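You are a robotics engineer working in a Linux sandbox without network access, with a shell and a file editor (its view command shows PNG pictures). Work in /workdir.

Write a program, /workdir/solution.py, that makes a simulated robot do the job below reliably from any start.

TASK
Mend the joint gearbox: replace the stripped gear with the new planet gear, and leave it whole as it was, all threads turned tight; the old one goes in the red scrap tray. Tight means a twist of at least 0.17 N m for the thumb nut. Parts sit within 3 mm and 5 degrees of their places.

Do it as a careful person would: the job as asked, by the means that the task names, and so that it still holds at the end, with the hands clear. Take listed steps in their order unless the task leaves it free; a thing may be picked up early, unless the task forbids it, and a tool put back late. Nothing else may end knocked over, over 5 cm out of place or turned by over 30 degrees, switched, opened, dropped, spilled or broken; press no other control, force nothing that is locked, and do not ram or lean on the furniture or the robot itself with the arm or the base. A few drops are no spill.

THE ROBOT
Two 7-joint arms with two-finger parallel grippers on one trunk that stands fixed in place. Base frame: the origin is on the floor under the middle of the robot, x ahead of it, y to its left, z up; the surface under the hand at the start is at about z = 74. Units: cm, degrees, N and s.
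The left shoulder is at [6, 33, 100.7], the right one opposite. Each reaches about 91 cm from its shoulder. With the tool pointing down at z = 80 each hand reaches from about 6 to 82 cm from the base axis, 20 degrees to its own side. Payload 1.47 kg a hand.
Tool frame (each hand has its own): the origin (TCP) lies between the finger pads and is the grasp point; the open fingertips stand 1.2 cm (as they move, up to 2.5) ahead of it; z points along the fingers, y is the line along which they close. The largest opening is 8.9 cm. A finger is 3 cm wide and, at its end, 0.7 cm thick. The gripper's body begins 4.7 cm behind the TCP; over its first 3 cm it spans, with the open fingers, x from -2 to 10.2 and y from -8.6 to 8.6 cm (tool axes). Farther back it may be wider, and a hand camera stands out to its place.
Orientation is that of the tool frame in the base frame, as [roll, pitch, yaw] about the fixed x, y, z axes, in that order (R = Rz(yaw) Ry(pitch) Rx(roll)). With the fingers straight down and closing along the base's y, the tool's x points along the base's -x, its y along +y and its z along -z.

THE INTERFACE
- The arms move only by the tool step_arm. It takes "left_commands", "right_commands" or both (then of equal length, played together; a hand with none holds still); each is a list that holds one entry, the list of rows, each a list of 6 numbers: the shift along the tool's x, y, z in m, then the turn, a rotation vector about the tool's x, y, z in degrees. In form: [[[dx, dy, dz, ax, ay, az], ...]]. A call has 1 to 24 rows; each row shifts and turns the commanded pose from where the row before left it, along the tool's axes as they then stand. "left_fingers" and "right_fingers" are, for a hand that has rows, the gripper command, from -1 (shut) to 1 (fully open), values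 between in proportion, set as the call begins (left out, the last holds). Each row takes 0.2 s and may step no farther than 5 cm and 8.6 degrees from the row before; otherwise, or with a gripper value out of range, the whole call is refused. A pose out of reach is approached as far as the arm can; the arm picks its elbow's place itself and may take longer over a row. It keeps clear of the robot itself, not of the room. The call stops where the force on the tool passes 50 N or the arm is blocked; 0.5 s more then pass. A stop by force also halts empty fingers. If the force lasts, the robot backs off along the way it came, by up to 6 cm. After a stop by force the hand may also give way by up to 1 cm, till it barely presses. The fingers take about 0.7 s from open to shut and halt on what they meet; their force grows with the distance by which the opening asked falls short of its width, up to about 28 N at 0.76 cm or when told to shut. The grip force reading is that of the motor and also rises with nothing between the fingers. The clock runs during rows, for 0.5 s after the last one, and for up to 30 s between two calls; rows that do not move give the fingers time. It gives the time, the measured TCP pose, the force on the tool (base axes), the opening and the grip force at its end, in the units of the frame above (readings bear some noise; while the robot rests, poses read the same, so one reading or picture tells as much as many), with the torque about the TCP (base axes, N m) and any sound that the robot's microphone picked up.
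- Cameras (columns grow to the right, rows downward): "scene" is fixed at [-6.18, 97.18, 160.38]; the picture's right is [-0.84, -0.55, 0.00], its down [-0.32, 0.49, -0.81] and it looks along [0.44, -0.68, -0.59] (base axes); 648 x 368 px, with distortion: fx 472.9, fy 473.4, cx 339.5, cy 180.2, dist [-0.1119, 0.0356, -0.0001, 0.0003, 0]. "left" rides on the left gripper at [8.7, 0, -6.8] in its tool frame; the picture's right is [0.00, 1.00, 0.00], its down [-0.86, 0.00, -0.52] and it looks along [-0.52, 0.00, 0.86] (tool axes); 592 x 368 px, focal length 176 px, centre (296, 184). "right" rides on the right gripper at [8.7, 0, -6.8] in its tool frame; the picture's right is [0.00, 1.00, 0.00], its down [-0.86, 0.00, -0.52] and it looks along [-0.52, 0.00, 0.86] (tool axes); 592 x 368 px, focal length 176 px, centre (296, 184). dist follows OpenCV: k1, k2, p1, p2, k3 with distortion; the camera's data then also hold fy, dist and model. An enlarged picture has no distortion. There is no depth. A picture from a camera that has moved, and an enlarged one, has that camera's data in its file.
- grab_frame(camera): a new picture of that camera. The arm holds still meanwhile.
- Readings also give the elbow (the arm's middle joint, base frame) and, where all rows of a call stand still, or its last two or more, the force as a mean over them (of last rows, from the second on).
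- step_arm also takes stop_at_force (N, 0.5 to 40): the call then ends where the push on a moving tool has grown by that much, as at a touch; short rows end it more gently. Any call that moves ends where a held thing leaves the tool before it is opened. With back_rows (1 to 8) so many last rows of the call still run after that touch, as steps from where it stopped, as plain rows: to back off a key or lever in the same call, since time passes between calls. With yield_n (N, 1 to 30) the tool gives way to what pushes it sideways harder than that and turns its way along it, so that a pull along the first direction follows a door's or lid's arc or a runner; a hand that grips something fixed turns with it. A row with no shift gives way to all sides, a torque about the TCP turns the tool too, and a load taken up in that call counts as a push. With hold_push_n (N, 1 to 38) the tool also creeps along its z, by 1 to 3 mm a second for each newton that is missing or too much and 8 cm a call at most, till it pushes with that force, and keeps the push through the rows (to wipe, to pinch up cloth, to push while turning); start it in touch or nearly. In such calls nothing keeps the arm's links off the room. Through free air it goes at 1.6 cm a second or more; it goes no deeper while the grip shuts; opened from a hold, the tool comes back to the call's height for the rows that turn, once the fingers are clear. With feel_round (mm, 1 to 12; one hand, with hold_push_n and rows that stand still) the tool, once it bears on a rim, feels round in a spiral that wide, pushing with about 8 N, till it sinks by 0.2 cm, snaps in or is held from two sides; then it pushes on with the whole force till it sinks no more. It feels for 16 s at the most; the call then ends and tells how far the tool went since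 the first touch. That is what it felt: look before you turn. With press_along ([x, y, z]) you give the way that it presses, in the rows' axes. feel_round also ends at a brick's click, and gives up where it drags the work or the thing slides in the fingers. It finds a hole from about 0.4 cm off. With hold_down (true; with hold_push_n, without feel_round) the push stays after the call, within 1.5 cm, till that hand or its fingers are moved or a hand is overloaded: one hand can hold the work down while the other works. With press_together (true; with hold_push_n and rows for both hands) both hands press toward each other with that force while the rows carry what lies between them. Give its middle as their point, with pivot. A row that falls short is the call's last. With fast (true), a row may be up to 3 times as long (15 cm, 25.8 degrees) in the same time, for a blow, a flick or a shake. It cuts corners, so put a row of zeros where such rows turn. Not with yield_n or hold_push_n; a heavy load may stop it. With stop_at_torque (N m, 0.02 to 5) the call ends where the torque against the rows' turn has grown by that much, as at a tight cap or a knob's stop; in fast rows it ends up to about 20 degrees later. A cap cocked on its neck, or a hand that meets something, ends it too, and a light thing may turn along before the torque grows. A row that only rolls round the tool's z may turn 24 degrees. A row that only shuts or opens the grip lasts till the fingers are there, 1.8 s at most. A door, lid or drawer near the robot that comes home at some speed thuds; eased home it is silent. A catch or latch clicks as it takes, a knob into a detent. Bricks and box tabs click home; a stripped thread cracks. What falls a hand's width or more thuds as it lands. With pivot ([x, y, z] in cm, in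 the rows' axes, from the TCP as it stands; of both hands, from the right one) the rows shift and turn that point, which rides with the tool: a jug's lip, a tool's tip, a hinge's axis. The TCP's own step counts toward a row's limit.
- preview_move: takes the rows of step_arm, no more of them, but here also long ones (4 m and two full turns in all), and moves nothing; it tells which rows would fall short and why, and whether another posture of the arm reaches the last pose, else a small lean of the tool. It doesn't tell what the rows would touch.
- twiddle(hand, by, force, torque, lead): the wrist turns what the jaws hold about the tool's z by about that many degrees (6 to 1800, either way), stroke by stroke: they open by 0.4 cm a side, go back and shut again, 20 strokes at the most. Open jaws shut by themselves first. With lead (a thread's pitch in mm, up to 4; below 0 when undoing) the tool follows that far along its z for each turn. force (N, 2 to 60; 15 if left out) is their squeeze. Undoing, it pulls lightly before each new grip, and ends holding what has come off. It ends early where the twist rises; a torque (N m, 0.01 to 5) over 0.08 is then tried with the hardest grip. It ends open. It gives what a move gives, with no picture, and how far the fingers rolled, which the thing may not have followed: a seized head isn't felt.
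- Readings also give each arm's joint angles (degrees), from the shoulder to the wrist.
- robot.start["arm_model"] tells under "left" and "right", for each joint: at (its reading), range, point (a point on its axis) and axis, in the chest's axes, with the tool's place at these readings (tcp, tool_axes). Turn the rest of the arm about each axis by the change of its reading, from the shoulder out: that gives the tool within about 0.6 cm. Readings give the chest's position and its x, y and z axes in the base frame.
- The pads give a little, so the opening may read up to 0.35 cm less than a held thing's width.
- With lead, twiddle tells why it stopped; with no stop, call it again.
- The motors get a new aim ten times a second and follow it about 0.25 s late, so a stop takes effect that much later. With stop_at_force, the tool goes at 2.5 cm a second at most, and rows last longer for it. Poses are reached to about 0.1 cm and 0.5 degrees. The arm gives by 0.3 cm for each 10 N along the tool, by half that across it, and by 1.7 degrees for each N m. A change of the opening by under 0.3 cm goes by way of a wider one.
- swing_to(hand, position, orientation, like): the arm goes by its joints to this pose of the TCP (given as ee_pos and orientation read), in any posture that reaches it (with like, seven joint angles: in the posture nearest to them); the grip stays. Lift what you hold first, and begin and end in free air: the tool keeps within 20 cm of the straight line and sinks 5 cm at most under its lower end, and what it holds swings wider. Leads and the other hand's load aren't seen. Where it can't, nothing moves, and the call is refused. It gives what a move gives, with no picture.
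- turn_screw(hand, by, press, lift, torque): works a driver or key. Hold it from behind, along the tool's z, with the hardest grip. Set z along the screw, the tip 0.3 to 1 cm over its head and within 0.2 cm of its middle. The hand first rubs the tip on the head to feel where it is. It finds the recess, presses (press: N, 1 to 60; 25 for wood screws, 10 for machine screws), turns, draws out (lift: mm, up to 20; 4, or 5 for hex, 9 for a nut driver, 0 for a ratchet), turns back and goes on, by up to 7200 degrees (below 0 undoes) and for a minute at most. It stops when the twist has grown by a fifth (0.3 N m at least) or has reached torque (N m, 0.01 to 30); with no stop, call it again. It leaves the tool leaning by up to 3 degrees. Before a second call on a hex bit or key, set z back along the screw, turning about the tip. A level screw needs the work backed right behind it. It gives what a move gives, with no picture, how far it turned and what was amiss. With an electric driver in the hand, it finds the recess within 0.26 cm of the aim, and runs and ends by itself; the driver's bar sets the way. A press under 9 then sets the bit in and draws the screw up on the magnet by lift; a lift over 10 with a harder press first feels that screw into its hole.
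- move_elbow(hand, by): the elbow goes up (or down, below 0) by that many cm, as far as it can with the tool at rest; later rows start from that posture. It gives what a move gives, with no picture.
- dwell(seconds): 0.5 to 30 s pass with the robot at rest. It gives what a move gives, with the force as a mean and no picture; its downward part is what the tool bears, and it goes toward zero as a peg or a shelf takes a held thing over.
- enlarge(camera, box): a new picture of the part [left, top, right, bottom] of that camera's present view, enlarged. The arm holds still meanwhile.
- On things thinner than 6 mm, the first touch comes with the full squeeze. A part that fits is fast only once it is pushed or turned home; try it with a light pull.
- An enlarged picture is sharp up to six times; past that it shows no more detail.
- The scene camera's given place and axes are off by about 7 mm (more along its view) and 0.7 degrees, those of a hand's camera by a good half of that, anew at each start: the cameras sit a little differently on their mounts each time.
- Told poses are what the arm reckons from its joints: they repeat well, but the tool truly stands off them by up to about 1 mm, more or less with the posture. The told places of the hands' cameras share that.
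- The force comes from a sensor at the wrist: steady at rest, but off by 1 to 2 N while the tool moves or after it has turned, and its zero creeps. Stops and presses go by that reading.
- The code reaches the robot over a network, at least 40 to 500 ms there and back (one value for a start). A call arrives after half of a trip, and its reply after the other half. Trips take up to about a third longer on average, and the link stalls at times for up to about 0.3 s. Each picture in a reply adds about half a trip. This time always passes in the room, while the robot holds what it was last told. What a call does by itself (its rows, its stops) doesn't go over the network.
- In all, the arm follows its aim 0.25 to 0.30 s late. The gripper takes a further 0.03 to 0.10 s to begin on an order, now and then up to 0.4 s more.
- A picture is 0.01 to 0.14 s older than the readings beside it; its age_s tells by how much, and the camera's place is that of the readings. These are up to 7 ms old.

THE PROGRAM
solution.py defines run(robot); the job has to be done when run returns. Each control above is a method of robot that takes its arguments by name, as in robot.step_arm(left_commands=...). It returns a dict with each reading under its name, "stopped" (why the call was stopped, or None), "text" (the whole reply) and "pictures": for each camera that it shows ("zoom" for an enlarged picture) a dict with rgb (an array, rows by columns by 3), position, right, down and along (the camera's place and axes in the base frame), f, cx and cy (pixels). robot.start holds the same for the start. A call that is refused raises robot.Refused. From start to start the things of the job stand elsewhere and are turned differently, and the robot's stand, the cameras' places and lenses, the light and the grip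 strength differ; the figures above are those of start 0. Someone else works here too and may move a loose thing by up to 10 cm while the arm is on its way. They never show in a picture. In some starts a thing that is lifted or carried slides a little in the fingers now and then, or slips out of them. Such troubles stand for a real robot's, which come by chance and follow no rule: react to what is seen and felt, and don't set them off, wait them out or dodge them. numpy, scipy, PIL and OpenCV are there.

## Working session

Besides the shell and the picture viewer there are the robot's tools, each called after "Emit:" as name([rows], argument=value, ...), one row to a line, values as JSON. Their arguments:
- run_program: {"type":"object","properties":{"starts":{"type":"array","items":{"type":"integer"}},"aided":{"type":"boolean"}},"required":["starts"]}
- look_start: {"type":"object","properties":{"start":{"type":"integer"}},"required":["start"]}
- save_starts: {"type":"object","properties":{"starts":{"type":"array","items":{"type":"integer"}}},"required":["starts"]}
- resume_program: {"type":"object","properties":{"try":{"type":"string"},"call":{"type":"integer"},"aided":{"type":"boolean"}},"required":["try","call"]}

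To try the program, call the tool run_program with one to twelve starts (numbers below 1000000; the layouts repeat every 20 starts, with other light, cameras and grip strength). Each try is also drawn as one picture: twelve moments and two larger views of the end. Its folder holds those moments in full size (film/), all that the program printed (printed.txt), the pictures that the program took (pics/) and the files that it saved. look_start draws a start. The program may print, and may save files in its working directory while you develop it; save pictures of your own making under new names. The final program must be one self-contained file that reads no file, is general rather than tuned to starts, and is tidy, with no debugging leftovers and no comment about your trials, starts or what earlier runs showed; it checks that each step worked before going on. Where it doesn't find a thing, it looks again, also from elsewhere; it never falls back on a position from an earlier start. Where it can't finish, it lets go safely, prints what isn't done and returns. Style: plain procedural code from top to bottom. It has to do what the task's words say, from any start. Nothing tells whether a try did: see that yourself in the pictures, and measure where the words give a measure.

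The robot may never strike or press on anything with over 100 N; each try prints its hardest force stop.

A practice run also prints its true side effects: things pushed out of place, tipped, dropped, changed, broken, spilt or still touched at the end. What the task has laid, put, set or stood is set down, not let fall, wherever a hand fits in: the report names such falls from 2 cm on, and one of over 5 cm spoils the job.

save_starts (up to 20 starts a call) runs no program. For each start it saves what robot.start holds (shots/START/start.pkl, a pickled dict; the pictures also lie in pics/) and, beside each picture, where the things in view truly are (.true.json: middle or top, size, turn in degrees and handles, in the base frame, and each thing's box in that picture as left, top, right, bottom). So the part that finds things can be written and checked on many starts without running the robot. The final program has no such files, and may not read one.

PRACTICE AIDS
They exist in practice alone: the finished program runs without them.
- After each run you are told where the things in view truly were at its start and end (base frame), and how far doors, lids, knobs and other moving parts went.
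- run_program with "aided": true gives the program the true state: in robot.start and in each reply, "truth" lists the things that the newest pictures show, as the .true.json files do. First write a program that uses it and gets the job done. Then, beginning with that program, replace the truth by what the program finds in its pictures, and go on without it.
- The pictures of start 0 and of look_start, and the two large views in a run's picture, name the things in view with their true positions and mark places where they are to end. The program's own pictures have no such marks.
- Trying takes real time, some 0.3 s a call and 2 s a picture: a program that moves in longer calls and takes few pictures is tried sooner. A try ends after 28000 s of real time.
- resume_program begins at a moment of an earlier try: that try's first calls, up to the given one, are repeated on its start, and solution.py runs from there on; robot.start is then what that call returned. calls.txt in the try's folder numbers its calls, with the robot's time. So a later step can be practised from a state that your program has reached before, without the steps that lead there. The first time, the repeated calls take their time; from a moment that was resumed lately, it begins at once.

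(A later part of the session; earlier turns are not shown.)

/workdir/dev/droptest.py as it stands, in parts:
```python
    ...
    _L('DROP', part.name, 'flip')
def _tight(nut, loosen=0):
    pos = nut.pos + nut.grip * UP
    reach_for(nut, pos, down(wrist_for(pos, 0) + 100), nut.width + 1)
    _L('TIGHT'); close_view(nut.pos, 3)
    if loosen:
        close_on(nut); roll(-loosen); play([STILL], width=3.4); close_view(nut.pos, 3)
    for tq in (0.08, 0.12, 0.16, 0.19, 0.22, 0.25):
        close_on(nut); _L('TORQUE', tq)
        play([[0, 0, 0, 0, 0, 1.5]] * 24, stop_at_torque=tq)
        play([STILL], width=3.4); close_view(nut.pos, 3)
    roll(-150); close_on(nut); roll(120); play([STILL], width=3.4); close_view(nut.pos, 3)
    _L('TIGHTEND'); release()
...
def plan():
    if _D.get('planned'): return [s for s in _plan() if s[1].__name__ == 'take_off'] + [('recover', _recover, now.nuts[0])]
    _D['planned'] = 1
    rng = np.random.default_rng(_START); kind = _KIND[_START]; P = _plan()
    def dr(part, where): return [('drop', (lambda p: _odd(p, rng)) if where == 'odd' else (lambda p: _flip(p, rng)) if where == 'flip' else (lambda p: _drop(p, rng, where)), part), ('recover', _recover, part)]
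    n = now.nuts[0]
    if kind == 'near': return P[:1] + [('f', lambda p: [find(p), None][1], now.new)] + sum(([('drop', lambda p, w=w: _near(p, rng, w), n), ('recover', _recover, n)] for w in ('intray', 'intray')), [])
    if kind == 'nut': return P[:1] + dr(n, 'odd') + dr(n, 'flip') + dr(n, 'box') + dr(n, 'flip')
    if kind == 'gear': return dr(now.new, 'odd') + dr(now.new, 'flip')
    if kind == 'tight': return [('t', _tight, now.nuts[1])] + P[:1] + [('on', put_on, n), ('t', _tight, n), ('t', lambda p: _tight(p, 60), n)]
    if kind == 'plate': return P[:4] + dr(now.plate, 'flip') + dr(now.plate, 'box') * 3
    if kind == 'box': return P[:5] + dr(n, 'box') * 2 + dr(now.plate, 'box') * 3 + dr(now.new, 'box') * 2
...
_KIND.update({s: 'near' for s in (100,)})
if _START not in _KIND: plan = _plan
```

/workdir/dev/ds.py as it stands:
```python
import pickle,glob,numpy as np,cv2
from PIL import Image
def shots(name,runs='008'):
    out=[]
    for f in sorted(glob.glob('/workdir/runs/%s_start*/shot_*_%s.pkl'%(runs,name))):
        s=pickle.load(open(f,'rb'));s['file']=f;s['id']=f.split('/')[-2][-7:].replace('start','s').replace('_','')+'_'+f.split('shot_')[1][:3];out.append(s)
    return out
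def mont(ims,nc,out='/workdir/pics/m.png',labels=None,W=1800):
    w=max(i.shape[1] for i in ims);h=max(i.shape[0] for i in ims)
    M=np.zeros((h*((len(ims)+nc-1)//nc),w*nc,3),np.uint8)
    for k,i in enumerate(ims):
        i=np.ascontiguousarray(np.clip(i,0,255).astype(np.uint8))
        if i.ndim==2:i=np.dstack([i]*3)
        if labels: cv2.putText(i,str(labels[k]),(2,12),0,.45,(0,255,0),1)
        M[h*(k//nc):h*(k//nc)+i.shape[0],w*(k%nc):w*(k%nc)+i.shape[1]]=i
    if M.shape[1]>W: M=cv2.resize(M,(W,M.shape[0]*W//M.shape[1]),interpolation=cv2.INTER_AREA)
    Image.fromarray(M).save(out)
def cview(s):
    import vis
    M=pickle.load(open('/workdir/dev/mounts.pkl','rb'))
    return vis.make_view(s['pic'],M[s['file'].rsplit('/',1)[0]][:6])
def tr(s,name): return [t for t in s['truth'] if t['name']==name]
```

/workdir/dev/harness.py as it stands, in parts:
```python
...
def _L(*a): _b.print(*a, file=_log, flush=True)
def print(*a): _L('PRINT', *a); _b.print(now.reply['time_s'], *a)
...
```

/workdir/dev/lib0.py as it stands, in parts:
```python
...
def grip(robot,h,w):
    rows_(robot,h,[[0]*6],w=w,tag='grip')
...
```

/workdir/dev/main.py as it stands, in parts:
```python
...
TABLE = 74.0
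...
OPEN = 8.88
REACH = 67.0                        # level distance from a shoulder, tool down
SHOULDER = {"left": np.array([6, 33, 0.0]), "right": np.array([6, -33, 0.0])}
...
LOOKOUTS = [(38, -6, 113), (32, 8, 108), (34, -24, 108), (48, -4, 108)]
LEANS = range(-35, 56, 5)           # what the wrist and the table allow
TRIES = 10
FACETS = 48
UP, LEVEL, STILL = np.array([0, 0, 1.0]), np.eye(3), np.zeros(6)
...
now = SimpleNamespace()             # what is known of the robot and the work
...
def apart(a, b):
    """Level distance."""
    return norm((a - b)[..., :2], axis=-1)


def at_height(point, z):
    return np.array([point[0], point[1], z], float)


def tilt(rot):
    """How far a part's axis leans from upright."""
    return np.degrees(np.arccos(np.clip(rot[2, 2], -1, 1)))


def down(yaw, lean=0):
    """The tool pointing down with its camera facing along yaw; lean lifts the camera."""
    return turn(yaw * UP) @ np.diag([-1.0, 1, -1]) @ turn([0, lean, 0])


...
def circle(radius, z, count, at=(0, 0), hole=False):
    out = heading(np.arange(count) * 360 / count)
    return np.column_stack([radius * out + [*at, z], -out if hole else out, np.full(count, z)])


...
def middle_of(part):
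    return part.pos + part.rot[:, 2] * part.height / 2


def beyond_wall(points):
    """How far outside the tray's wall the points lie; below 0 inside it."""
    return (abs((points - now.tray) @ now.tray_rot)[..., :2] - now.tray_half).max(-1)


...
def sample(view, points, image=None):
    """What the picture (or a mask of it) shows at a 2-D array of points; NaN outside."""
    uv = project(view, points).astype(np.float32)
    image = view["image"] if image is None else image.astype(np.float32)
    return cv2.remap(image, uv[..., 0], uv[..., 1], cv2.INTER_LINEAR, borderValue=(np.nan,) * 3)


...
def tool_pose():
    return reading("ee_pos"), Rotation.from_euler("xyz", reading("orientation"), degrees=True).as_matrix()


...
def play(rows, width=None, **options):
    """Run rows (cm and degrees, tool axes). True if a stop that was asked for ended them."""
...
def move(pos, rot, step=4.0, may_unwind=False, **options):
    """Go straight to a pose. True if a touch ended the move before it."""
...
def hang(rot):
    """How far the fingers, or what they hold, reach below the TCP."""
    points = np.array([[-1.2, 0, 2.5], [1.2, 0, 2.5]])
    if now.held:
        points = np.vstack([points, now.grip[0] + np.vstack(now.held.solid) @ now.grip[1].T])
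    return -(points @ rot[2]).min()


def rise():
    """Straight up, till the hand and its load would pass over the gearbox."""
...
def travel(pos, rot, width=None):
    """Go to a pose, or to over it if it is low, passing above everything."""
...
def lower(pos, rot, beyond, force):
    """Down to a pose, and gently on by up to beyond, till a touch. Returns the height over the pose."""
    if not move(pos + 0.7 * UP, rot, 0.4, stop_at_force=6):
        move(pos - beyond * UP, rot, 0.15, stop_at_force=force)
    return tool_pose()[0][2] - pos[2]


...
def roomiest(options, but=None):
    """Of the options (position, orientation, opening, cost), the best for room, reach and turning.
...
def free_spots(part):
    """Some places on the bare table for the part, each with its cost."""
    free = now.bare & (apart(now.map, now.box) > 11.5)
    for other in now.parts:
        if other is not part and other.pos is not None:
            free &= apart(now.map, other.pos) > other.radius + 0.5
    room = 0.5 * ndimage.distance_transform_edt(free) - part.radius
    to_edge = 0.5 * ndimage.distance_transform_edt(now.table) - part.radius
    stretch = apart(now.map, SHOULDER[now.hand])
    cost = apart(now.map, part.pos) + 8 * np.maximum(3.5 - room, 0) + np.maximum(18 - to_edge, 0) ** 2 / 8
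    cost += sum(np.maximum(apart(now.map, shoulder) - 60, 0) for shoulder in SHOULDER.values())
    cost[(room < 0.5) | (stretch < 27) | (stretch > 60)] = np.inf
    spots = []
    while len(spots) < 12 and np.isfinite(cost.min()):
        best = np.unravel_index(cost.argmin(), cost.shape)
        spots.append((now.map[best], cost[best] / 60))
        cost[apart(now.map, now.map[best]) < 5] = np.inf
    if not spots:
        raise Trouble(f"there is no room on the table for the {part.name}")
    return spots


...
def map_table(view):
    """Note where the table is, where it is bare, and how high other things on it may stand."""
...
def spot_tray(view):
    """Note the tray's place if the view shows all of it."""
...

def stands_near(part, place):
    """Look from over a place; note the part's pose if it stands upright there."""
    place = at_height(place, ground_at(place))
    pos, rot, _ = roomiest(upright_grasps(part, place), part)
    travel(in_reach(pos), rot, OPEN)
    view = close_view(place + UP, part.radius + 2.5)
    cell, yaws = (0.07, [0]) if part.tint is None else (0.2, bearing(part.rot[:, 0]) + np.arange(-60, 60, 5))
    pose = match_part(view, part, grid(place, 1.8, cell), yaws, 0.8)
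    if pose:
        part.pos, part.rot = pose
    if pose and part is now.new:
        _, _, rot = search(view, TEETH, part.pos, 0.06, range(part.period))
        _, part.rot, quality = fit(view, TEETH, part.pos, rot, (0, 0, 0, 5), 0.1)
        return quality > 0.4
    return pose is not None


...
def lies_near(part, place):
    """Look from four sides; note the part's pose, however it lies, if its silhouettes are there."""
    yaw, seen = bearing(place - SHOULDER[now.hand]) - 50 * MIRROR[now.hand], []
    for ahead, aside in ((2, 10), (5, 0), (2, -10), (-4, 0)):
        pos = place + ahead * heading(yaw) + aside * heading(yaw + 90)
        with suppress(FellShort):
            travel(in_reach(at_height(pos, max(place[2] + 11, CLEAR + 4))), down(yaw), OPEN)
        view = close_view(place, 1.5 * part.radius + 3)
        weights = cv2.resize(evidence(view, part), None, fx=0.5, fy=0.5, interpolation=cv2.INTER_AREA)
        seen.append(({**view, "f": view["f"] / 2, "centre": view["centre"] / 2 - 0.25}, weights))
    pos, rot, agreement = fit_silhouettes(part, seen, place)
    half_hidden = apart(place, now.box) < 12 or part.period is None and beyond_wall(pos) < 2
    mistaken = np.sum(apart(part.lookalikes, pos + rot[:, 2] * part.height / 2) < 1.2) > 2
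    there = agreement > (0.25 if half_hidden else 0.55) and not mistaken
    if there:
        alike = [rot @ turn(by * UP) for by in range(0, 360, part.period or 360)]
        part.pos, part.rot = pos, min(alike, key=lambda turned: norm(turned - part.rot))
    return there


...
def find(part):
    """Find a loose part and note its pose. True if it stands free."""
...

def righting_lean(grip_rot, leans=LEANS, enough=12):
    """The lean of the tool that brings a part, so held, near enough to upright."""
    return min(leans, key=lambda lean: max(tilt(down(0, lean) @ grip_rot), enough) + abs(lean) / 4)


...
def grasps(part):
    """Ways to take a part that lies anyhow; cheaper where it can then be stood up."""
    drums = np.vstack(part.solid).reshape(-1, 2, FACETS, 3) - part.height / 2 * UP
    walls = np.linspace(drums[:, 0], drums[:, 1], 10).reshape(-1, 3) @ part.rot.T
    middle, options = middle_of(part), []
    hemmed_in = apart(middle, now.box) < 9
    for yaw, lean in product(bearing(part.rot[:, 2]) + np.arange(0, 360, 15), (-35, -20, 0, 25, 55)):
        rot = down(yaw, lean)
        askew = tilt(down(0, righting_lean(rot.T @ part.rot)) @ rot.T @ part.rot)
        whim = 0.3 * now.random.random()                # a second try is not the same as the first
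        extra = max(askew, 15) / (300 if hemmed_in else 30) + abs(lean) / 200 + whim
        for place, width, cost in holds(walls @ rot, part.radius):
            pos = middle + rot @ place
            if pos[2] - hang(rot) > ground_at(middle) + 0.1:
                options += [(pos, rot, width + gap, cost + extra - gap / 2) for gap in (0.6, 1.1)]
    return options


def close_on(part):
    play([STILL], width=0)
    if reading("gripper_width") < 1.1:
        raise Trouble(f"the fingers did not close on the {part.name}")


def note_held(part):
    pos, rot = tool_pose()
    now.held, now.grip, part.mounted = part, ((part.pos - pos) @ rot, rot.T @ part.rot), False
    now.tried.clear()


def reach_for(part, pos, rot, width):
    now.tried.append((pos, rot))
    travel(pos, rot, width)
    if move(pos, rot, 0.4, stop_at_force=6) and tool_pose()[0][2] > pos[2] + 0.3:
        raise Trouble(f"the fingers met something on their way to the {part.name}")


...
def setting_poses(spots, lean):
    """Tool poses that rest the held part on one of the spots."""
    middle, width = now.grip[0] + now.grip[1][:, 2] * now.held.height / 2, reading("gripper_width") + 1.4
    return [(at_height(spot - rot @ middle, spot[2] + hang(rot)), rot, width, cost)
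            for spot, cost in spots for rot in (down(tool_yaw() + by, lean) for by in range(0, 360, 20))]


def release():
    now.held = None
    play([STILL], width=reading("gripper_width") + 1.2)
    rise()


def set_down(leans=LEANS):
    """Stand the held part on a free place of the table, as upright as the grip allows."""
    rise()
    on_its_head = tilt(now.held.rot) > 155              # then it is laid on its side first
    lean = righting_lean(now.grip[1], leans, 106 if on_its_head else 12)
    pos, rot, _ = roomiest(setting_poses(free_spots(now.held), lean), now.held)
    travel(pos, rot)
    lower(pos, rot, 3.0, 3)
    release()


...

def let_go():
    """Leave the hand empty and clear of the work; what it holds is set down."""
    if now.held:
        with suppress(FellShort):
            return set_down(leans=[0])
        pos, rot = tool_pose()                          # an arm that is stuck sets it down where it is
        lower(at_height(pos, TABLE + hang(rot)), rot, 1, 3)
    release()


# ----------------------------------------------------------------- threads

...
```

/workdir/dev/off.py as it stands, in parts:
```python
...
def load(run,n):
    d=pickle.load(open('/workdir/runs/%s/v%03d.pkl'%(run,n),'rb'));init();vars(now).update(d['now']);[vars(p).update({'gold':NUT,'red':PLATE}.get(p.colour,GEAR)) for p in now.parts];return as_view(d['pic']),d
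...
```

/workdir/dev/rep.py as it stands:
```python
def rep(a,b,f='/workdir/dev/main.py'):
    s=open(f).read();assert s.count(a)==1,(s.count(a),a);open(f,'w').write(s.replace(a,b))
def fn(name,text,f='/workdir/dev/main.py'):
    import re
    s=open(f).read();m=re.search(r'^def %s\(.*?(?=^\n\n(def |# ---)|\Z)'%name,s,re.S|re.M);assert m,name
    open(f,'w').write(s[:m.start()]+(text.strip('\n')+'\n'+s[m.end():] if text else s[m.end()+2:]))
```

```bash
cd /workdir/dev && python3 - <<'E'
from rep import *
rep('''LEANS = range(-35, 56, 5)           # what the wrist and the table allow
''','')
fn('righting_lean','''
def righting_lean(part, grip_rot):
    """The lean of the tool, within what wrist and table allow, that brings the part near to upright.

    From its head, a nut is only laid on its side; a gear or the plate is turned till it tips the right way.
    """
    most, enough = (55, 12) if tilt(part.rot) < 155 else (55, 106) if part.period is None else (75, 12)
    return min(range(-35, most + 1, 5), key=lambda lean: max(tilt(down(0, lean) @ grip_rot), enough) + abs(lean) / 4)
''')
rep("righting_lean(rot.T @ part.rot))","righting_lean(part, rot.T @ part.rot))")
fn('set_down','''
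def set_down(righting=True):
    """Stand the held part on a free place of the table, as upright as the grip allows."""
    rise()
    lean = righting_lean(now.held, now.grip[1]) if righting else 0
    pos, rot, _ = roomiest(setting_poses(free_spots(now.held), lean), now.held)
    travel(pos, rot)
    lower(pos, rot, 3.0, 3)
    release()
''')
fn('let_go','''
def let_go():
    """Leave the hand empty and clear of the work; what it holds is set down, at worst right where it is."""
    if now.held:
        with suppress(Trouble):
            return set_down(righting=False)
    if now.held:
        pos, rot = tool_pose()
        lower(at_height(pos, TABLE + hang(rot)), rot, 1, 3)
    release()
''')
rep('''def stands_near(''','''def note_loose(part, pos, rot):
    """Note a loose part's pose; what the table's map shows there is that part."""
    part.pos, part.rot = pos, rot
    now.clutter = now.clutter[apart(now.clutter, middle_of(part)) > part.radius + 2]
    now.bare |= now.table & (apart(now.map, middle_of(part)) < part.radius + 1) & (beyond_wall(now.map) > 1)


def stands_near(''')
rep("        part.pos, part.rot = pose\n","        note_loose(part, *pose)\n")
rep("part.pos, part.rot = pos, min(alike, key=lambda turned: norm(turned - part.rot))","note_loose(part, pos, min(alike, key=lambda turned: norm(turned - part.rot)))")
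E
cat > t9.py <<'E'
from off import *
import glob
done={};ims=[]
for run in sorted(glob.glob('/workdir/runs/0[012]*_start*'),reverse=True):
    run=run.split('/')[-1];L=int(run.split('start')[1])%20
    if L in done: continue
    try:
        for n in range(8,40):
            v,d=load(run,n)
            if d['stack'][-1:]==['survey'] and 'get_ready' not in d['stack']: break
        spot_tray(v);map_table(v)
    except Exception as e: continue
    im=np.nan_to_num(sample(v,now.map)).clip(0,255).astype(np.uint8)
    out=[]
    for p in (*now.nuts,now.plate):
        S=free_spots(p);p.pos=S[0][0];p.mounted=False;out.append((len(S),round(S[0][1]*60)))
        ij=np.round((p.pos-now.map[0,0])[:2]*2).astype(int);cv2.circle(im,(int(ij[1]),int(ij[0])),int(round(p.radius*2)),(0,255,0),1)
    done[L]=cv2.resize(im[::-1,::-1][30:160,10:170],None,fx=1.6,fy=1.6);print(L,run,now.hand,out)
ims=[done.get(L,0*done[0]) for L in range(20)]
cv2.imwrite('o.png',np.vstack([np.hstack(ims[i:i+5]) for i in (0,5,10,15)])[...,::-1])
E
python3 t9.py | sort -n
```

```text
0 024_start100 right [(12, 18), (12, 25), (12, 19), (12, 29)]
1 024_start41 right [(12, 12), (12, 17), (12, 13), (9, 31)]
2 023_start102 right [(12, 16), (12, 14), (12, 12), (12, 29)]
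3 024_start43 right [(12, 18), (12, 17), (12, 20), (11, 48)]
4 023_start104 right [(12, 16), (12, 14), (12, 26), (12, 36)]
5 024_start45 right [(12, 20), (12, 24), (12, 24), (7, 38)]
6 010_start6 right [(12, 19), (12, 22), (12, 26), (7, 54)]
7 024_start861047 right [(12, 15), (12, 16), (12, 22), (12, 33)]
8 024_start108 right [(12, 16), (12, 12), (12, 19), (12, 42)]
9 024_start49 right [(12, 14), (12, 22), (12, 17), (12, 36)]
10 024_start50 right [(12, 12), (12, 18), (12, 24), (10, 38)]
11 024_start111 right [(12, 16), (12, 18), (12, 13), (9, 29)]
12 010_start12 right [(12, 19), (12, 18), (12, 16), (3, 40)]
13 015_start53 right [(12, 16), (12, 20), (12, 24), (11, 39)]
14 023_start114 right [(12, 14), (12, 16), (12, 23), (12, 30)]
15 015_start55 left [(12, 19), (12, 13), (12, 14), (12, 33)]
16 010_start16 right [(12, 15), (12, 15), (12, 16), (9, 28)]
17 015_start37 right [(12, 12), (12, 14), (12, 17), (10, 28)]
18 015_start18 right [(12, 23), (12, 22), (12, 18), (12, 48)]
19 015_start39 right [(12, 14), (12, 14), (12, 27), (7, 47)]
```

View /workdir/dev/o.png

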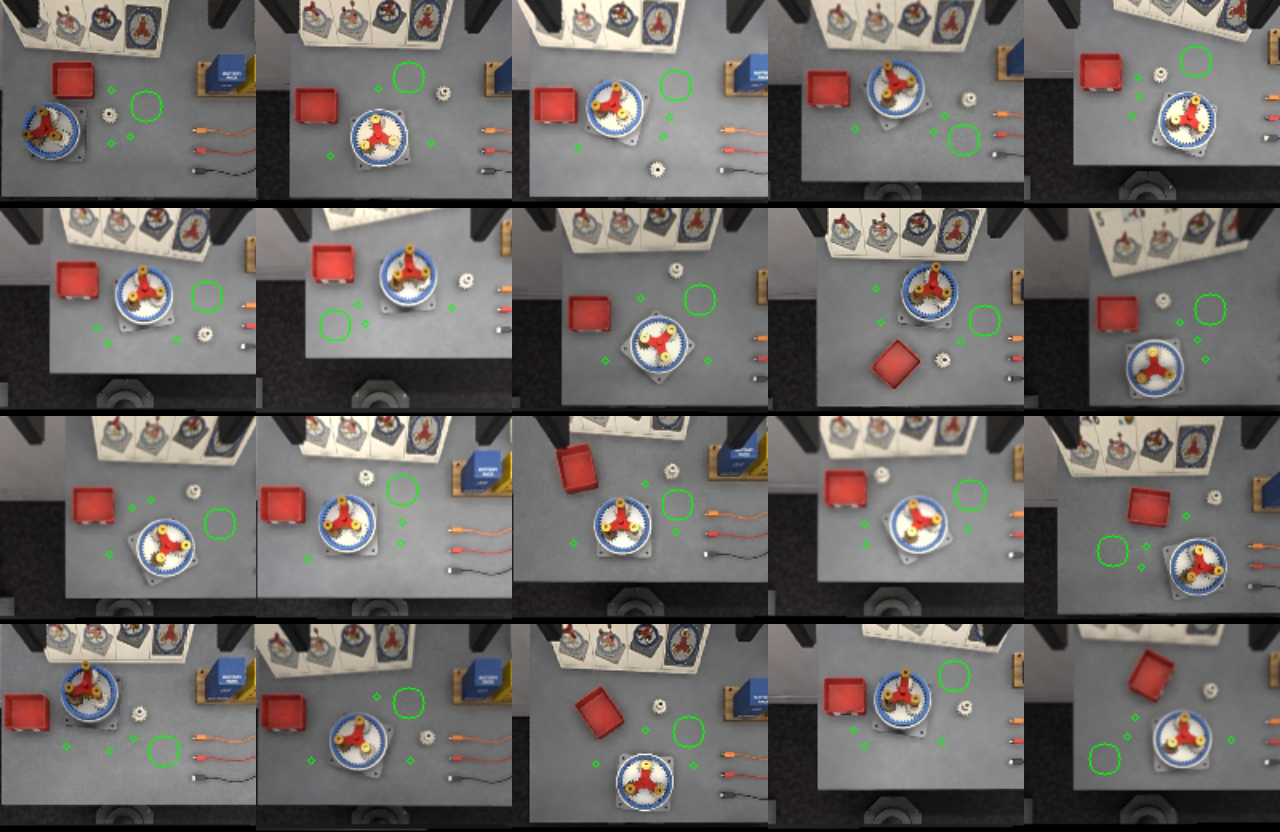

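```bash
cd /workdir/dev && python3 - <<'E'
from rep import *
rep('''    spots = []
    while len(spots)''','''    if part.period is None:                             # nuts leave the widest place to the plate
        widest = now.map.reshape(-1, 3)[np.argmax(room * np.isfinite(cost))]
        cost += 20 * (apart(now.map, widest) < now.plate.radius + 3.5)
    spots = []
    while len(spots)''')
rep("def _tight(","""def _head(part, rng):
    find(part)
    o = [(p, r, w, c) for p, r, w, c in grasps(part) if tilt(-r) > 30 and r[2, 0] > 0.3]
    r = roomiest(o, part)
    reach_for(part, *r); close_on(part); note_held(part); rise()
    pos, rot, _ = roomiest(setting_poses(free_spots(part), 80), part)
    travel(pos, rot); move(pos + 2.5 * UP, rot, 0.4, stop_at_force=6); now.held = None; play([STILL] * 4, width=OPEN)
    play([[0, 0, -2, 0, 0, 0]] * 3); rise()
    _L('DROP', part.name, 'head')
def _tight(""",'droptest.py')
rep("    if kind == 'nut':","""    if kind == 'gearhead': return [('drop', lambda p: _head(p, rng), now.new), ('recover', _recover, now.new)] * 2
    if kind == 'platehead': return P[:4] + [('drop', lambda p: _head(p, rng), now.plate), ('recover', _recover, now.plate)] * 2
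    if kind == 'nut':""",'droptest.py')
rep("if _START not in _KIND","_KIND.update({47: 'gearhead', 48: 'gearhead', 49: 'gearhead', 50: 'platehead', 53: 'platehead', 57: 'platehead'})\nif _START in _KIND: TRIES = 5\nif _START not in _KIND",'droptest.py')
E
python3 -c "
from off import *
print(down(0,-35)[2,0], down(0,55)[2,0])"; python3 t9.py | sort -n | cut -d' ' -f1,3-; cat main.py harness.py droptest.py > ../solution.py; awk 'length>120' main.py
```

```text
-0.573576436351046 0.8191520442889918
0 right [(12, 18), (12, 25), (12, 19), (12, 29)]
1 right [(12, 12), (12, 17), (12, 17), (10, 29)]
2 right [(12, 16), (12, 19), (12, 19), (12, 35)]
3 right [(12, 18), (12, 18), (12, 17), (11, 42)]
4 right [(12, 16), (12, 21), (12, 29), (12, 36)]
5 right [(12, 26), (12, 18), (12, 24), (8, 38)]
6 right [(12, 23), (12, 17), (12, 29), (9, 52)]
7 right [(12, 15), (12, 16), (12, 22), (12, 33)]
8 right [(12, 16), (12, 14), (12, 19), (12, 41)]
9 right [(12, 14), (12, 22), (12, 17), (12, 36)]
10 right [(12, 12), (12, 18), (12, 24), (10, 38)]
11 right [(12, 16), (12, 18), (12, 17), (9, 33)]
12 right [(12, 19), (12, 23), (12, 20), (3, 50)]
13 right [(12, 16), (12, 20), (12, 24), (11, 39)]
14 right [(12, 14), (12, 16), (12, 23), (12, 30)]
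15 left [(12, 19), (12, 16), (12, 14), (12, 33)]
16 right [(12, 15), (12, 15), (12, 16), (9, 28)]
17 right [(12, 12), (12, 14), (12, 17), (10, 28)]
18 right [(12, 23), (12, 22), (12, 18), (12, 48)]
19 right [(12, 19), (12, 16), (12, 27), (7, 43)]
```

```bash
cd /workdir/dev && sed -i 's/r\[2, 0\] > 0.3/r[2, 0] < -0.3/' droptest.py && cat > t10.py <<'E'
from off import *
ims=[]
for run in ('010_start12','010_start6','015_start39'):
    for n in range(8,40):
        v,d=load(run,n)
        if d['stack'][-1:]==['survey'] and 'get_ready' not in d['stack']: break
    spot_tray(v);map_table(v)
    im=np.nan_to_num(sample(v,now.map)).clip(0,255).astype(np.uint8)
    im[now.bare&(apart(now.map,now.box)>11.5),2]=220
    s=apart(now.map,SHOULDER['right']);im[(abs(s-27)<.3)|(abs(s-60)<.3)]=255
    for p in (*now.nuts,now.plate):
        S=free_spots(p);p.pos=S[0][0];p.mounted=False
        ij=np.round((p.pos-now.map[0,0])[:2]*2).astype(int);cv2.circle(im,(int(ij[1]),int(ij[0])),int(round(p.radius*2)),(0,255,0),1)
    ims.append(cv2.resize(im[::-1,::-1][30:160,10:170],None,fx=2.6,fy=2.6))
cv2.imwrite('o.png',np.hstack(ims)[...,::-1])
E
python3 t10.py
```

```text
(no output)
```

View /workdir/dev/o.png

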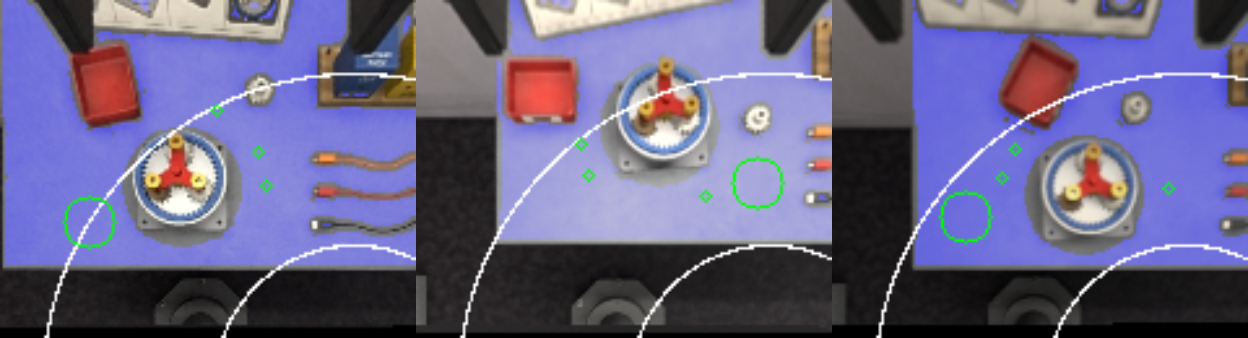

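```bash
cd /workdir/dev && python3 - <<'E'
from rep import *
rep("(stretch < 27) | (stretch > 60)]","(stretch < 27) | (stretch > REACH - 4)]")
E
cat main.py harness.py droptest.py > ../solution.py; awk 'length>120' main.py
```

```text
(no output)
```

Emit:
run_program(starts=[47,48,49,50,53,57,43,12], aided=true)

```text
start 47: the program ran to its end; ended at 424 s after 159 calls; force stops 0; side effects: none; picture: runs/025_start47/film.png
truly, at the start (base frame, cm): joint motor middle [36.7, -10.0, 78.2], turned -132.0 degrees; ring gear middle [36.7, -10.0, 78.9], turned -42.0 degrees; sun gear middle [36.7, -10.0, 79.6], turned -132.0 degrees; planet gear middle [39.7, -12.7, 79.6], turned -42.0 degrees; planet gear middle [60.1, -15.6, 75.3], turned -107.0 degrees; planet gear middle [32.8, -11.3, 79.6], turned -162.0 degrees; keeper plate middle [37.5, -10.7, 81.9], turned -132.0 degrees; thumb nut middle [39.7, -12.7, 82.4], turned -132.0 degrees; thumb nut middle [37.6, -6.1, 82.4], turned -132.0 degrees; thumb nut middle [32.9, -11.3, 82.4], turned -132.0 degrees; stripped gear middle [37.6, -6.1, 79.6], turned 78.0 degrees; red scrap tray top [46.5, 10.5, 74.4], turned -90.0 degrees; scrap tray middle [46.5, 10.5, 75.5], turned -90.0 degrees; orange plug middle [39.4, -41.9, 74.7], turned 0.0 degrees; red plug middle [33.2, -41.9, 74.7], turned 0.0 degrees; black plug middle [27.0, -41.9, 74.6], turned 0.0 degrees
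truly, at the end (base frame, cm): joint motor middle [36.7, -10.0, 78.2], turned -132.0 degrees; ring gear middle [36.7, -10.0, 78.9], turned -42.0 degrees; sun gear middle [36.7, -10.0, 79.6], turned -132.0 degrees; planet gear middle [39.7, -12.7, 79.6], turned -42.0 degrees; planet gear middle [55.4, -8.6, 75.3], turned 117.0 degrees; planet gear middle [32.8, -11.3, 79.6], turned -162.0 degrees; keeper plate middle [37.5, -10.7, 81.9], turned -132.0 degrees; thumb nut middle [39.7, -12.7, 82.4], turned -132.0 degrees; thumb nut middle [37.6, -6.1, 82.4], turned -132.0 degrees; thumb nut middle [32.9, -11.3, 82.4], turned -132.0 degrees; stripped gear middle [37.6, -6.1, 79.6], turned 78.0 degrees; red scrap tray top [46.5, 10.5, 74.4], turned -90.0 degrees; red plug middle [33.2, -41.9, 74.7], turned 0.0 degrees; black plug middle [27.0, -41.9, 74.6], turned 0.0 degrees; orange plug middle [39.4, -41.9, 74.7], turned 0.0 degrees
207.7 recovered new gear
251.2 Trying to drop: stopped in row 15 (right hand): the arm was blocked (hand on something outside); the commanded pose is now the measured one.
410.7 recovered new gear
423.5 The gearbox is mended.

start 48: the program ran to its end; ended at 399 s after 177 calls; force stops 0; side effects: none; picture: runs/025_start48/film.png
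truly, at the start (base frame, cm): joint motor middle [51.6, -14.5, 78.2], turned -98.0 degrees; ring gear middle [51.6, -14.5, 78.9], turned -8.0 degrees; sun gear middle [51.6, -14.5, 79.6], turned -98.0 degrees; planet gear middle [55.6, -15.1, 79.6], turned -8.0 degrees; planet gear middle [32.8, -19.3, 75.3], turned 140.0 degrees; planet gear middle [49.1, -17.8, 79.6], turned -128.0 degrees; keeper plate middle [52.6, -14.7, 81.9], turned -98.0 degrees; thumb nut middle [55.6, -15.1, 82.4], turned -98.0 degrees; thumb nut middle [50.0, -10.8, 82.4], turned -98.0 degrees; thumb nut middle [49.1, -17.7, 82.4], turned -98.0 degrees; stripped gear middle [50.1, -10.9, 79.6], turned 112.0 degrees; red scrap tray top [31.4, -4.9, 74.4], turned -44.0 degrees; scrap tray middle [31.4, -4.9, 75.5], turned -44.0 degrees; red plug middle [33.2, -41.9, 74.7], turned 0.0 degrees; orange plug middle [39.4, -41.9, 74.7], turned 0.0 degrees; black plug middle [27.0, -41.9, 74.6], turned 0.0 degrees
truly, at the end (base frame, cm): joint motor middle [51.6, -14.5, 78.2], turned -98.0 degrees; ring gear middle [51.6, -14.5, 78.9], turned -8.0 degrees; sun gear middle [51.6, -14.5, 79.6], turned -98.0 degrees; planet gear middle [55.6, -15.1, 79.6], turned -8.0 degrees; planet gear middle [47.1, 10.5, 75.3], turned 117.0 degrees; planet gear middle [49.1, -17.8, 79.6], turned -128.0 degrees; keeper plate middle [52.6, -14.7, 81.9], turned -98.0 degrees; thumb nut middle [55.6, -15.1, 82.4], turned -98.0 degrees; thumb nut middle [50.0, -10.8, 82.4], turned -98.0 degrees; thumb nut middle [49.1, -17.7, 82.4], turned -98.0 degrees; stripped gear middle [50.1, -10.9, 79.6], turned 112.0 degrees; red scrap tray top [31.4, -4.9, 74.4], turned -43.0 degrees; red plug middle [33.2, -41.9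, 74.7], turned 0.0 degrees; black plug middle [27.0, -41.9, 74.6], turned 0.0 degrees; orange plug middle [39.4, -41.9, 74.7], turned 0.0 degrees
66.5 Trying to drop: the arm does not get to its pose.
197.0 recovered new gear
387.7 recovered new gear
399.4 The gearbox is mended.

start 49: the program ran to its end; ended at 362 s after 155 calls; force stops 0; side effects: none; picture: runs/025_start49/film.png
truly, at the start (base frame, cm): joint motor middle [30.1, -5.6, 78.2], turned -84.0 degrees; ring gear middle [30.1, -5.6, 78.9], turned 6.0 degrees; sun gear middle [30.1, -5.6, 79.6], turned -84.0 degrees; planet gear middle [34.1, -5.2, 79.6], turned 6.0 degrees; planet gear middle [50.8, -8.2, 75.3], turned -137.0 degrees; planet gear middle [28.5, -9.4, 79.6], turned -114.0 degrees; keeper plate middle [31.1, -5.5, 81.9], turned -84.0 degrees; thumb nut middle [34.1, -5.2, 82.4], turned -84.0 degrees; thumb nut middle [27.7, -2.4, 82.4], turned -84.0 degrees; thumb nut middle [28.5, -9.4, 82.4], turned -84.0 degrees; stripped gear middle [27.7, -2.4, 79.6], turned 126.0 degrees; red scrap tray top [46.5, 5.5, 74.4], turned -90.0 degrees; scrap tray middle [46.5, 5.5, 75.5], turned -90.0 degrees; gearbox leaflet middle [72.4, -11.2, 87.3], turned -78.0 degrees; orange plug middle [39.4, -46.9, 74.7], turned 0.0 degrees; red plug middle [33.2, -46.9, 74.7], turned 0.0 degrees
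truly, at the end (base frame, cm): joint motor middle [30.1, -5.6, 78.2], turned -84.0 degrees; ring gear middle [30.1, -5.6, 78.9], turned 6.0 degrees; sun gear middle [30.1, -5.6, 79.6], turned -84.0 degrees; planet gear middle [34.1, -5.2, 79.6], turned 6.0 degrees; planet gear middle [52.2, -10.3, 75.3], turned 85.0 degrees; planet gear middle [28.5, -9.4, 79.6], turned -114.0 degrees; keeper plate middle [31.1, -5.5, 81.9], turned -84.0 degrees; thumb nut middle [34.1, -5.2, 82.4], turned -84.0 degrees; thumb nut middle [27.7, -2.4, 82.4], turned -84.0 degrees; thumb nut middle [28.5, -9.4, 82.4], turned -84.0 degrees; stripped gear middle [27.7, -2.4, 79.6], turned 126.0 degrees; red scrap tray top [46.5, 5.5, 74.4], turned -90.0 degrees; red plug middle [33.2, -46.9, 74.7], turned 0.0 degrees; black plug middle [27.0, -46.9, 74.6], turned 0.0 degrees; orange plug middle [39.4, -46.9, 74.7], turned 0.0 degrees
189.5 recovered new gear
346.9 recovered new gear
362.3 The gearbox is mended.

start 50: the program ran to its end; ended at 960 s after 358 calls; force stops 0; side effects: none; picture: runs/025_start50/film.png
truly, at the start (base frame, cm): joint motor middle [38.2, -15.3, 78.2], turned -64.0 degrees; ring gear middle [38.2, -15.3, 78.9], turned 26.0 degrees; sun gear middle [38.2, -15.3, 79.6], turned -64.0 degrees; planet gear middle [41.8, -13.5, 79.6], turned 26.0 degrees; planet gear middle [56.0, -24.7, 75.3], turned -120.0 degrees; planet gear middle [37.9, -19.4, 79.6], turned -94.0 degrees; keeper plate middle [39.1, -14.9, 81.9], turned -64.0 degrees; thumb nut middle [41.8, -13.5, 82.4], turned -64.0 degrees; thumb nut middle [34.8, -13.1, 82.4], turned -64.0 degrees; thumb nut middle [37.9, -19.4, 82.4], turned -64.0 degrees; stripped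 gear middle [34.9, -13.1, 79.6], turned 146.0 degrees; red scrap tray top [51.5, 5.5, 74.4], turned -90.0 degrees; scrap tray middle [51.5, 5.5, 75.5], turned -90.0 degrees; orange plug middle [44.4, -46.9, 74.7], turned 0.0 degrees; red plug middle [38.2, -46.9, 74.7], turned 0.0 degrees; black plug middle [32.0, -46.9, 74.6], turned 0.0 degrees
truly, at the end (base frame, cm): joint motor middle [38.2, -15.3, 78.2], turned -64.0 degrees; ring gear middle [38.2, -15.3, 78.9], turned 26.0 degrees; sun gear middle [38.2, -15.3, 79.6], turned -64.0 degrees; planet gear middle [41.8, -13.5, 79.6], turned 26.0 degrees; planet gear middle [56.0, -24.7, 75.3], turned -120.0 degrees; planet gear middle [37.9, -19.4, 79.6], turned -94.0 degrees; keeper plate middle [28.4, 6.4, 74.9], turned 110.0 degrees; thumb nut middle [51.6, -6.0, 74.9], turned 138.0 degrees; thumb nut middle [37.0, 1.0, 74.9], turned 178.0 degrees; thumb nut middle [54.0, -12.6, 74.9], turned 116.0 degrees; stripped gear middle [34.9, -13.1, 79.6], turned 146.0 degrees; red scrap tray top [51.5, 5.5, 74.4], turned -90.0 degrees; black plug middle [32.0, -46.9, 74.6], turned 0.0 degrees; red plug middle [38.2, -46.9, 74.7], turned 0.0 degrees; orange plug middle [44.4, -46.9, 74.7], turned 0.0 degrees
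515.2 Trying to drop: stopped in row 18 (right hand): the arm was blocked (hand on something outside); the commanded pose is now the measured one.
574.6 Trying to drop: stopped in row 13 (right hand): the arm was blocked (forearm on something outside); the commanded pose is now the measured one.
739.9 recovered keeper plate
853.7 Trying to recover: the keeper plate slipped out of the fingers.
945.4 recovered keeper plate
959.4 The gearbox is mended.

start 53: the program ran to its end; ended at 899 s after 538 calls; force stops 0; side effects: none; picture: runs/025_start53/film.png
truly, at the start (base frame, cm): joint motor middle [44.8, -11.0, 78.2], turned -63.0 degrees; ring gear middle [44.8, -11.0, 78.9], turned 27.0 degrees; sun gear middle [44.8, -11.0, 79.6], turned -63.0 degrees; planet gear middle [48.4, -9.1, 79.6], turned 27.0 degrees; planet gear middle [61.2, -0.2, 75.3], turned -68.0 degrees; planet gear middle [44.6, -15.0, 79.6], turned -93.0 degrees; keeper plate middle [45.7, -10.5, 81.9], turned -63.0 degrees; thumb nut middle [48.4, -9.1, 82.4], turned -63.0 degrees; thumb nut middle [41.4, -8.8, 82.4], turned -63.0 degrees; thumb nut middle [44.6, -15.0, 82.4], turned -63.0 degrees; stripped gear middle [41.4, -8.8, 79.6], turned 147.0 degrees; red scrap tray top [56.5, 10.5, 74.4], turned -90.0 degrees; scrap tray middle [56.5, 10.5, 75.5], turned -90.0 degrees; black plug middle [37.0, -41.9, 74.6], turned 0.0 degrees; red plug middle [43.2, -41.9, 74.7], turned 0.0 degrees; orange plug middle [49.4, -41.9, 74.7], turned 0.0 degrees
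truly, at the end (base frame, cm): joint motor middle [44.8, -11.0, 78.2], turned -63.0 degrees; ring gear middle [44.8, -11.0, 78.9], turned 27.0 degrees; sun gear middle [44.8, -11.0, 79.6], turned -63.0 degrees; planet gear middle [48.4, -9.1, 79.6], turned 27.0 degrees; planet gear middle [61.2, -0.2, 75.3], turned -68.0 degrees; planet gear middle [44.6, -15.0, 79.6], turned -93.0 degrees; keeper plate middle [45.7, -10.5, 81.9], turned -63.0 degrees; thumb nut middle [47.0, 5.2, 74.9], turned -179.0 degrees; thumb nut middle [44.9, 3.9, 74.9], turned 5.0 degrees; thumb nut middle [44.6, -15.0, 82.4], turned -63.0 degrees; stripped gear middle [41.4, -8.8, 79.6], turned 147.0 degrees; red scrap tray top [56.5, 10.5, 74.4], turned -90.0 degrees; black plug middle [37.0, -41.9, 74.6], turned 0.0 degrees; red plug middle [43.2, -41.9, 74.7], turned 0.0 degrees; orange plug middle [49.4, -41.9, 74.7], turned 0.0 degrees
247.5 Trying to take off the second thumb nut: the second thumb nut slipped out of the fingers.
383.8 Trying to take off the second thumb nut: the second thumb nut is not to be found.
557.3 Trying to take off the second thumb nut: the second thumb nut is not to be found.
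716.7 Trying to take off the second thumb nut: the second thumb nut is not to be found.
886.9 Trying to take off the second thumb nut: the second thumb nut is not to be found.
898.6 Not done: take off the second thumb nut; take off the third thumb nut; take off the keeper plate; drop; recover; drop; recover

start 57: the program ran to its end; ended at 741 s after 284 calls; force stops 0; side effects: none; picture: runs/025_start57/film.png
truly, at the start (base frame, cm): joint motor middle [30.8, -6.1, 78.2], turned -94.0 degrees; ring gear middle [30.8, -6.1, 78.9], turned -4.0 degrees; sun gear middle [30.8, -6.1, 79.6], turned -94.0 degrees; planet gear middle [34.9, -6.4, 79.6], turned -4.0 degrees; planet gear middle [54.1, -10.7, 75.3], turned 118.0 degrees; planet gear middle [28.6, -9.5, 79.6], turned -124.0 degrees; keeper plate middle [31.9, -6.2, 81.9], turned -94.0 degrees; thumb nut middle [34.9, -6.4, 82.4], turned -94.0 degrees; thumb nut middle [29.0, -2.5, 82.4], turned -94.0 degrees; thumb nut middle [28.6, -9.5, 82.4], turned -94.0 degrees; stripped gear middle [29.1, -2.6, 79.6], turned 116.0 degrees; red scrap tray top [51.7, 7.3, 74.4], turned -145.0 degrees; orange plug middle [39.4, -31.9, 74.7], turned 0.0 degrees; red plug middle [33.2, -31.9, 74.7], turned 0.0 degrees; scrap tray middle [51.7, 7.3, 75.5], turned -145.0 degrees; black plug middle [27.0, -31.9, 74.6], turned 0.0 degrees
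truly, at the end (base frame, cm): joint motor middle [30.8, -6.1, 78.2], turned -94.0 degrees; ring gear middle [30.8, -6.1, 78.9], turned -4.0 degrees; sun gear middle [30.8, -6.1, 79.6], turned -94.0 degrees; planet gear middle [34.9, -6.4, 79.6], turned -4.0 degrees; planet gear middle [54.1, -10.7, 75.3], turned 118.0 degrees; planet gear middle [28.5, -9.5, 79.6], turned -124.0 degrees; keeper plate middle [38.6, 24.1, 74.9], turned 111.0 degrees; thumb nut middle [47.0, -6.5, 74.9], turned 45.0 degrees; thumb nut middle [37.6, 8.6, 74.9], turned 107.0 degrees; thumb nut middle [36.1, -21.5, 74.9], turned 65.0 degrees; stripped gear middle [29.1, -2.6, 79.6], turned 116.0 degrees; red scrap tray top [51.7, 7.3, 74.4], turned -145.0 degrees; red plug middle [33.2, -31.9, 74.7], turned 0.0 degrees; black plug middle [27.0, -31.9, 74.6], turned 0.0 degrees; orange plug middle [39.4, -31.9, 74.7], turned 0.0 degrees
584.5 recovered keeper plate
723.2 recovered keeper plate
741.2 The gearbox is mended.

start 43: the program ran to its end; ended at 823 s after 376 calls; force stops 0; side effects: none; picture: runs/025_start43/film.png
truly, at the start (base frame, cm): joint motor middle [50.2, -4.7, 78.2], turned -62.0 degrees; ring gear middle [50.2, -4.7, 78.9], turned 28.0 degrees; sun gear middle [50.2, -4.7, 79.6], turned -62.0 degrees; planet gear middle [53.8, -2.7, 79.6], turned 28.0 degrees; planet gear middle [48.7, -26.8, 75.3], turned 119.0 degrees; planet gear middle [50.1, -8.7, 79.6], turned -92.0 degrees; keeper plate middle [51.1, -4.2, 81.9], turned -62.0 degrees; thumb nut middle [53.8, -2.7, 82.4], turned -62.0 degrees; thumb nut middle [46.8, -2.5, 82.4], turned -62.0 degrees; thumb nut middle [50.1, -8.7, 82.4], turned -62.0 degrees; stripped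 gear middle [46.8, -2.6, 79.6], turned 148.0 degrees; red scrap tray top [51.5, 15.5, 74.4], turned -90.0 degrees; scrap tray middle [51.5, 15.5, 75.5], turned -90.0 degrees; orange plug middle [44.4, -36.9, 74.7], turned 0.0 degrees; red plug middle [38.2, -36.9, 74.7], turned 0.0 degrees; black plug middle [32.0, -36.9, 74.6], turned 0.0 degrees
truly, at the end (base frame, cm): joint motor middle [50.2, -4.6, 78.2], turned -62.0 degrees; ring gear middle [50.2, -4.6, 78.9], turned 28.0 degrees; sun gear middle [50.2, -4.6, 79.6], turned -62.0 degrees; planet gear middle [53.8, -2.7, 79.6], turned 28.0 degrees; planet gear middle [48.7, -26.8, 75.3], turned 119.0 degrees; planet gear middle [50.1, -8.7, 79.6], turned -92.0 degrees; keeper plate middle [51.1, -4.2, 81.9], turned -62.0 degrees; thumb nut middle [38.0, 7.2, 74.9], turned -101.0 degrees; thumb nut middle [46.8, -2.5, 82.4], turned -62.0 degrees; thumb nut middle [50.1, -8.7, 82.4], turned -62.0 degrees; stripped gear middle [46.8, -2.6, 79.6], turned 148.0 degrees; red scrap tray top [51.5, 15.5, 74.4], turned -90.0 degrees; black plug middle [32.0, -36.9, 74.6], turned 0.0 degrees; red plug middle [38.2, -36.9, 74.7], turned 0.0 degrees; orange plug middle [44.4, -36.9, 74.7], turned 0.0 degrees
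331.7 recovered first thumb nut
512.8 recovered first thumb nut
628.6 recovered first thumb nut
810.7 recovered first thumb nut
822.8 The gearbox is mended.

start 12: the program ran to its end; ended at 965 s after 456 calls; force stops 0; side effects: none; picture: runs/025_start12/film.png
truly, at the start (base frame, cm): joint motor middle [44.3, 0.1, 78.2], turned -90.0 degrees; ring gear middle [44.3, 0.1, 78.9], turned 0.0 degrees; sun gear middle [44.3, 0.1, 79.6], turned -90.0 degrees; planet gear middle [48.4, 0.1, 79.6], turned 0.0 degrees; planet gear middle [62.1, -14.4, 75.3], turned -114.0 degrees; planet gear middle [42.3, -3.4, 79.6], turned -120.0 degrees; keeper plate middle [45.4, 0.1, 81.9], turned -90.0 degrees; thumb nut middle [48.4, 0.1, 82.4], turned -90.0 degrees; thumb nut middle [42.3, 3.6, 82.4], turned -90.0 degrees; thumb nut middle [42.3, -3.4, 82.4], turned -90.0 degrees; stripped gear middle [42.3, 3.5, 79.6], turned 120.0 degrees; red scrap tray top [62.4, 14.1, 74.4], turned -168.0 degrees; black plug middle [37.0, -26.9, 74.6], turned 0.0 degrees; red plug middle [43.2, -26.9, 74.7], turned 0.0 degrees; orange plug middle [49.4, -26.9, 74.7], turned 0.0 degrees
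truly, at the end (base frame, cm): joint motor middle [44.3, 0.1, 78.2], turned -90.0 degrees; ring gear middle [44.3, 0.1, 78.9], turned 0.0 degrees; sun gear middle [44.3, 0.1, 79.6], turned -90.0 degrees; planet gear middle [48.4, 0.0, 79.6], turned 0.0 degrees; planet gear middle [42.3, 3.6, 79.6], turned -96.0 degrees; planet gear middle [42.3, -3.5, 79.6], turned -120.0 degrees; keeper plate middle [45.3, 0.1, 81.9], turned -90.0 degrees; thumb nut middle [48.4, 0.0, 82.5], turned -153.0 degrees; thumb nut middle [42.3, 3.6, 82.4], turned -123.0 degrees; thumb nut middle [42.3, -3.4, 82.4], turned 130.0 degrees; stripped gear middle [62.5, 14.0, 75.7], turned 120.0 degrees; red scrap tray top [62.4, 14.1, 74.4], turned -168.0 degrees; black plug middle [37.0, -26.9, 74.6], turned 0.0 degrees; red plug middle [43.2, -26.9, 74.7], turned 0.0 degrees; orange plug middle [49.4, -26.9, 74.7], turned 0.0 degrees
965.3 The gearbox is mended.
```

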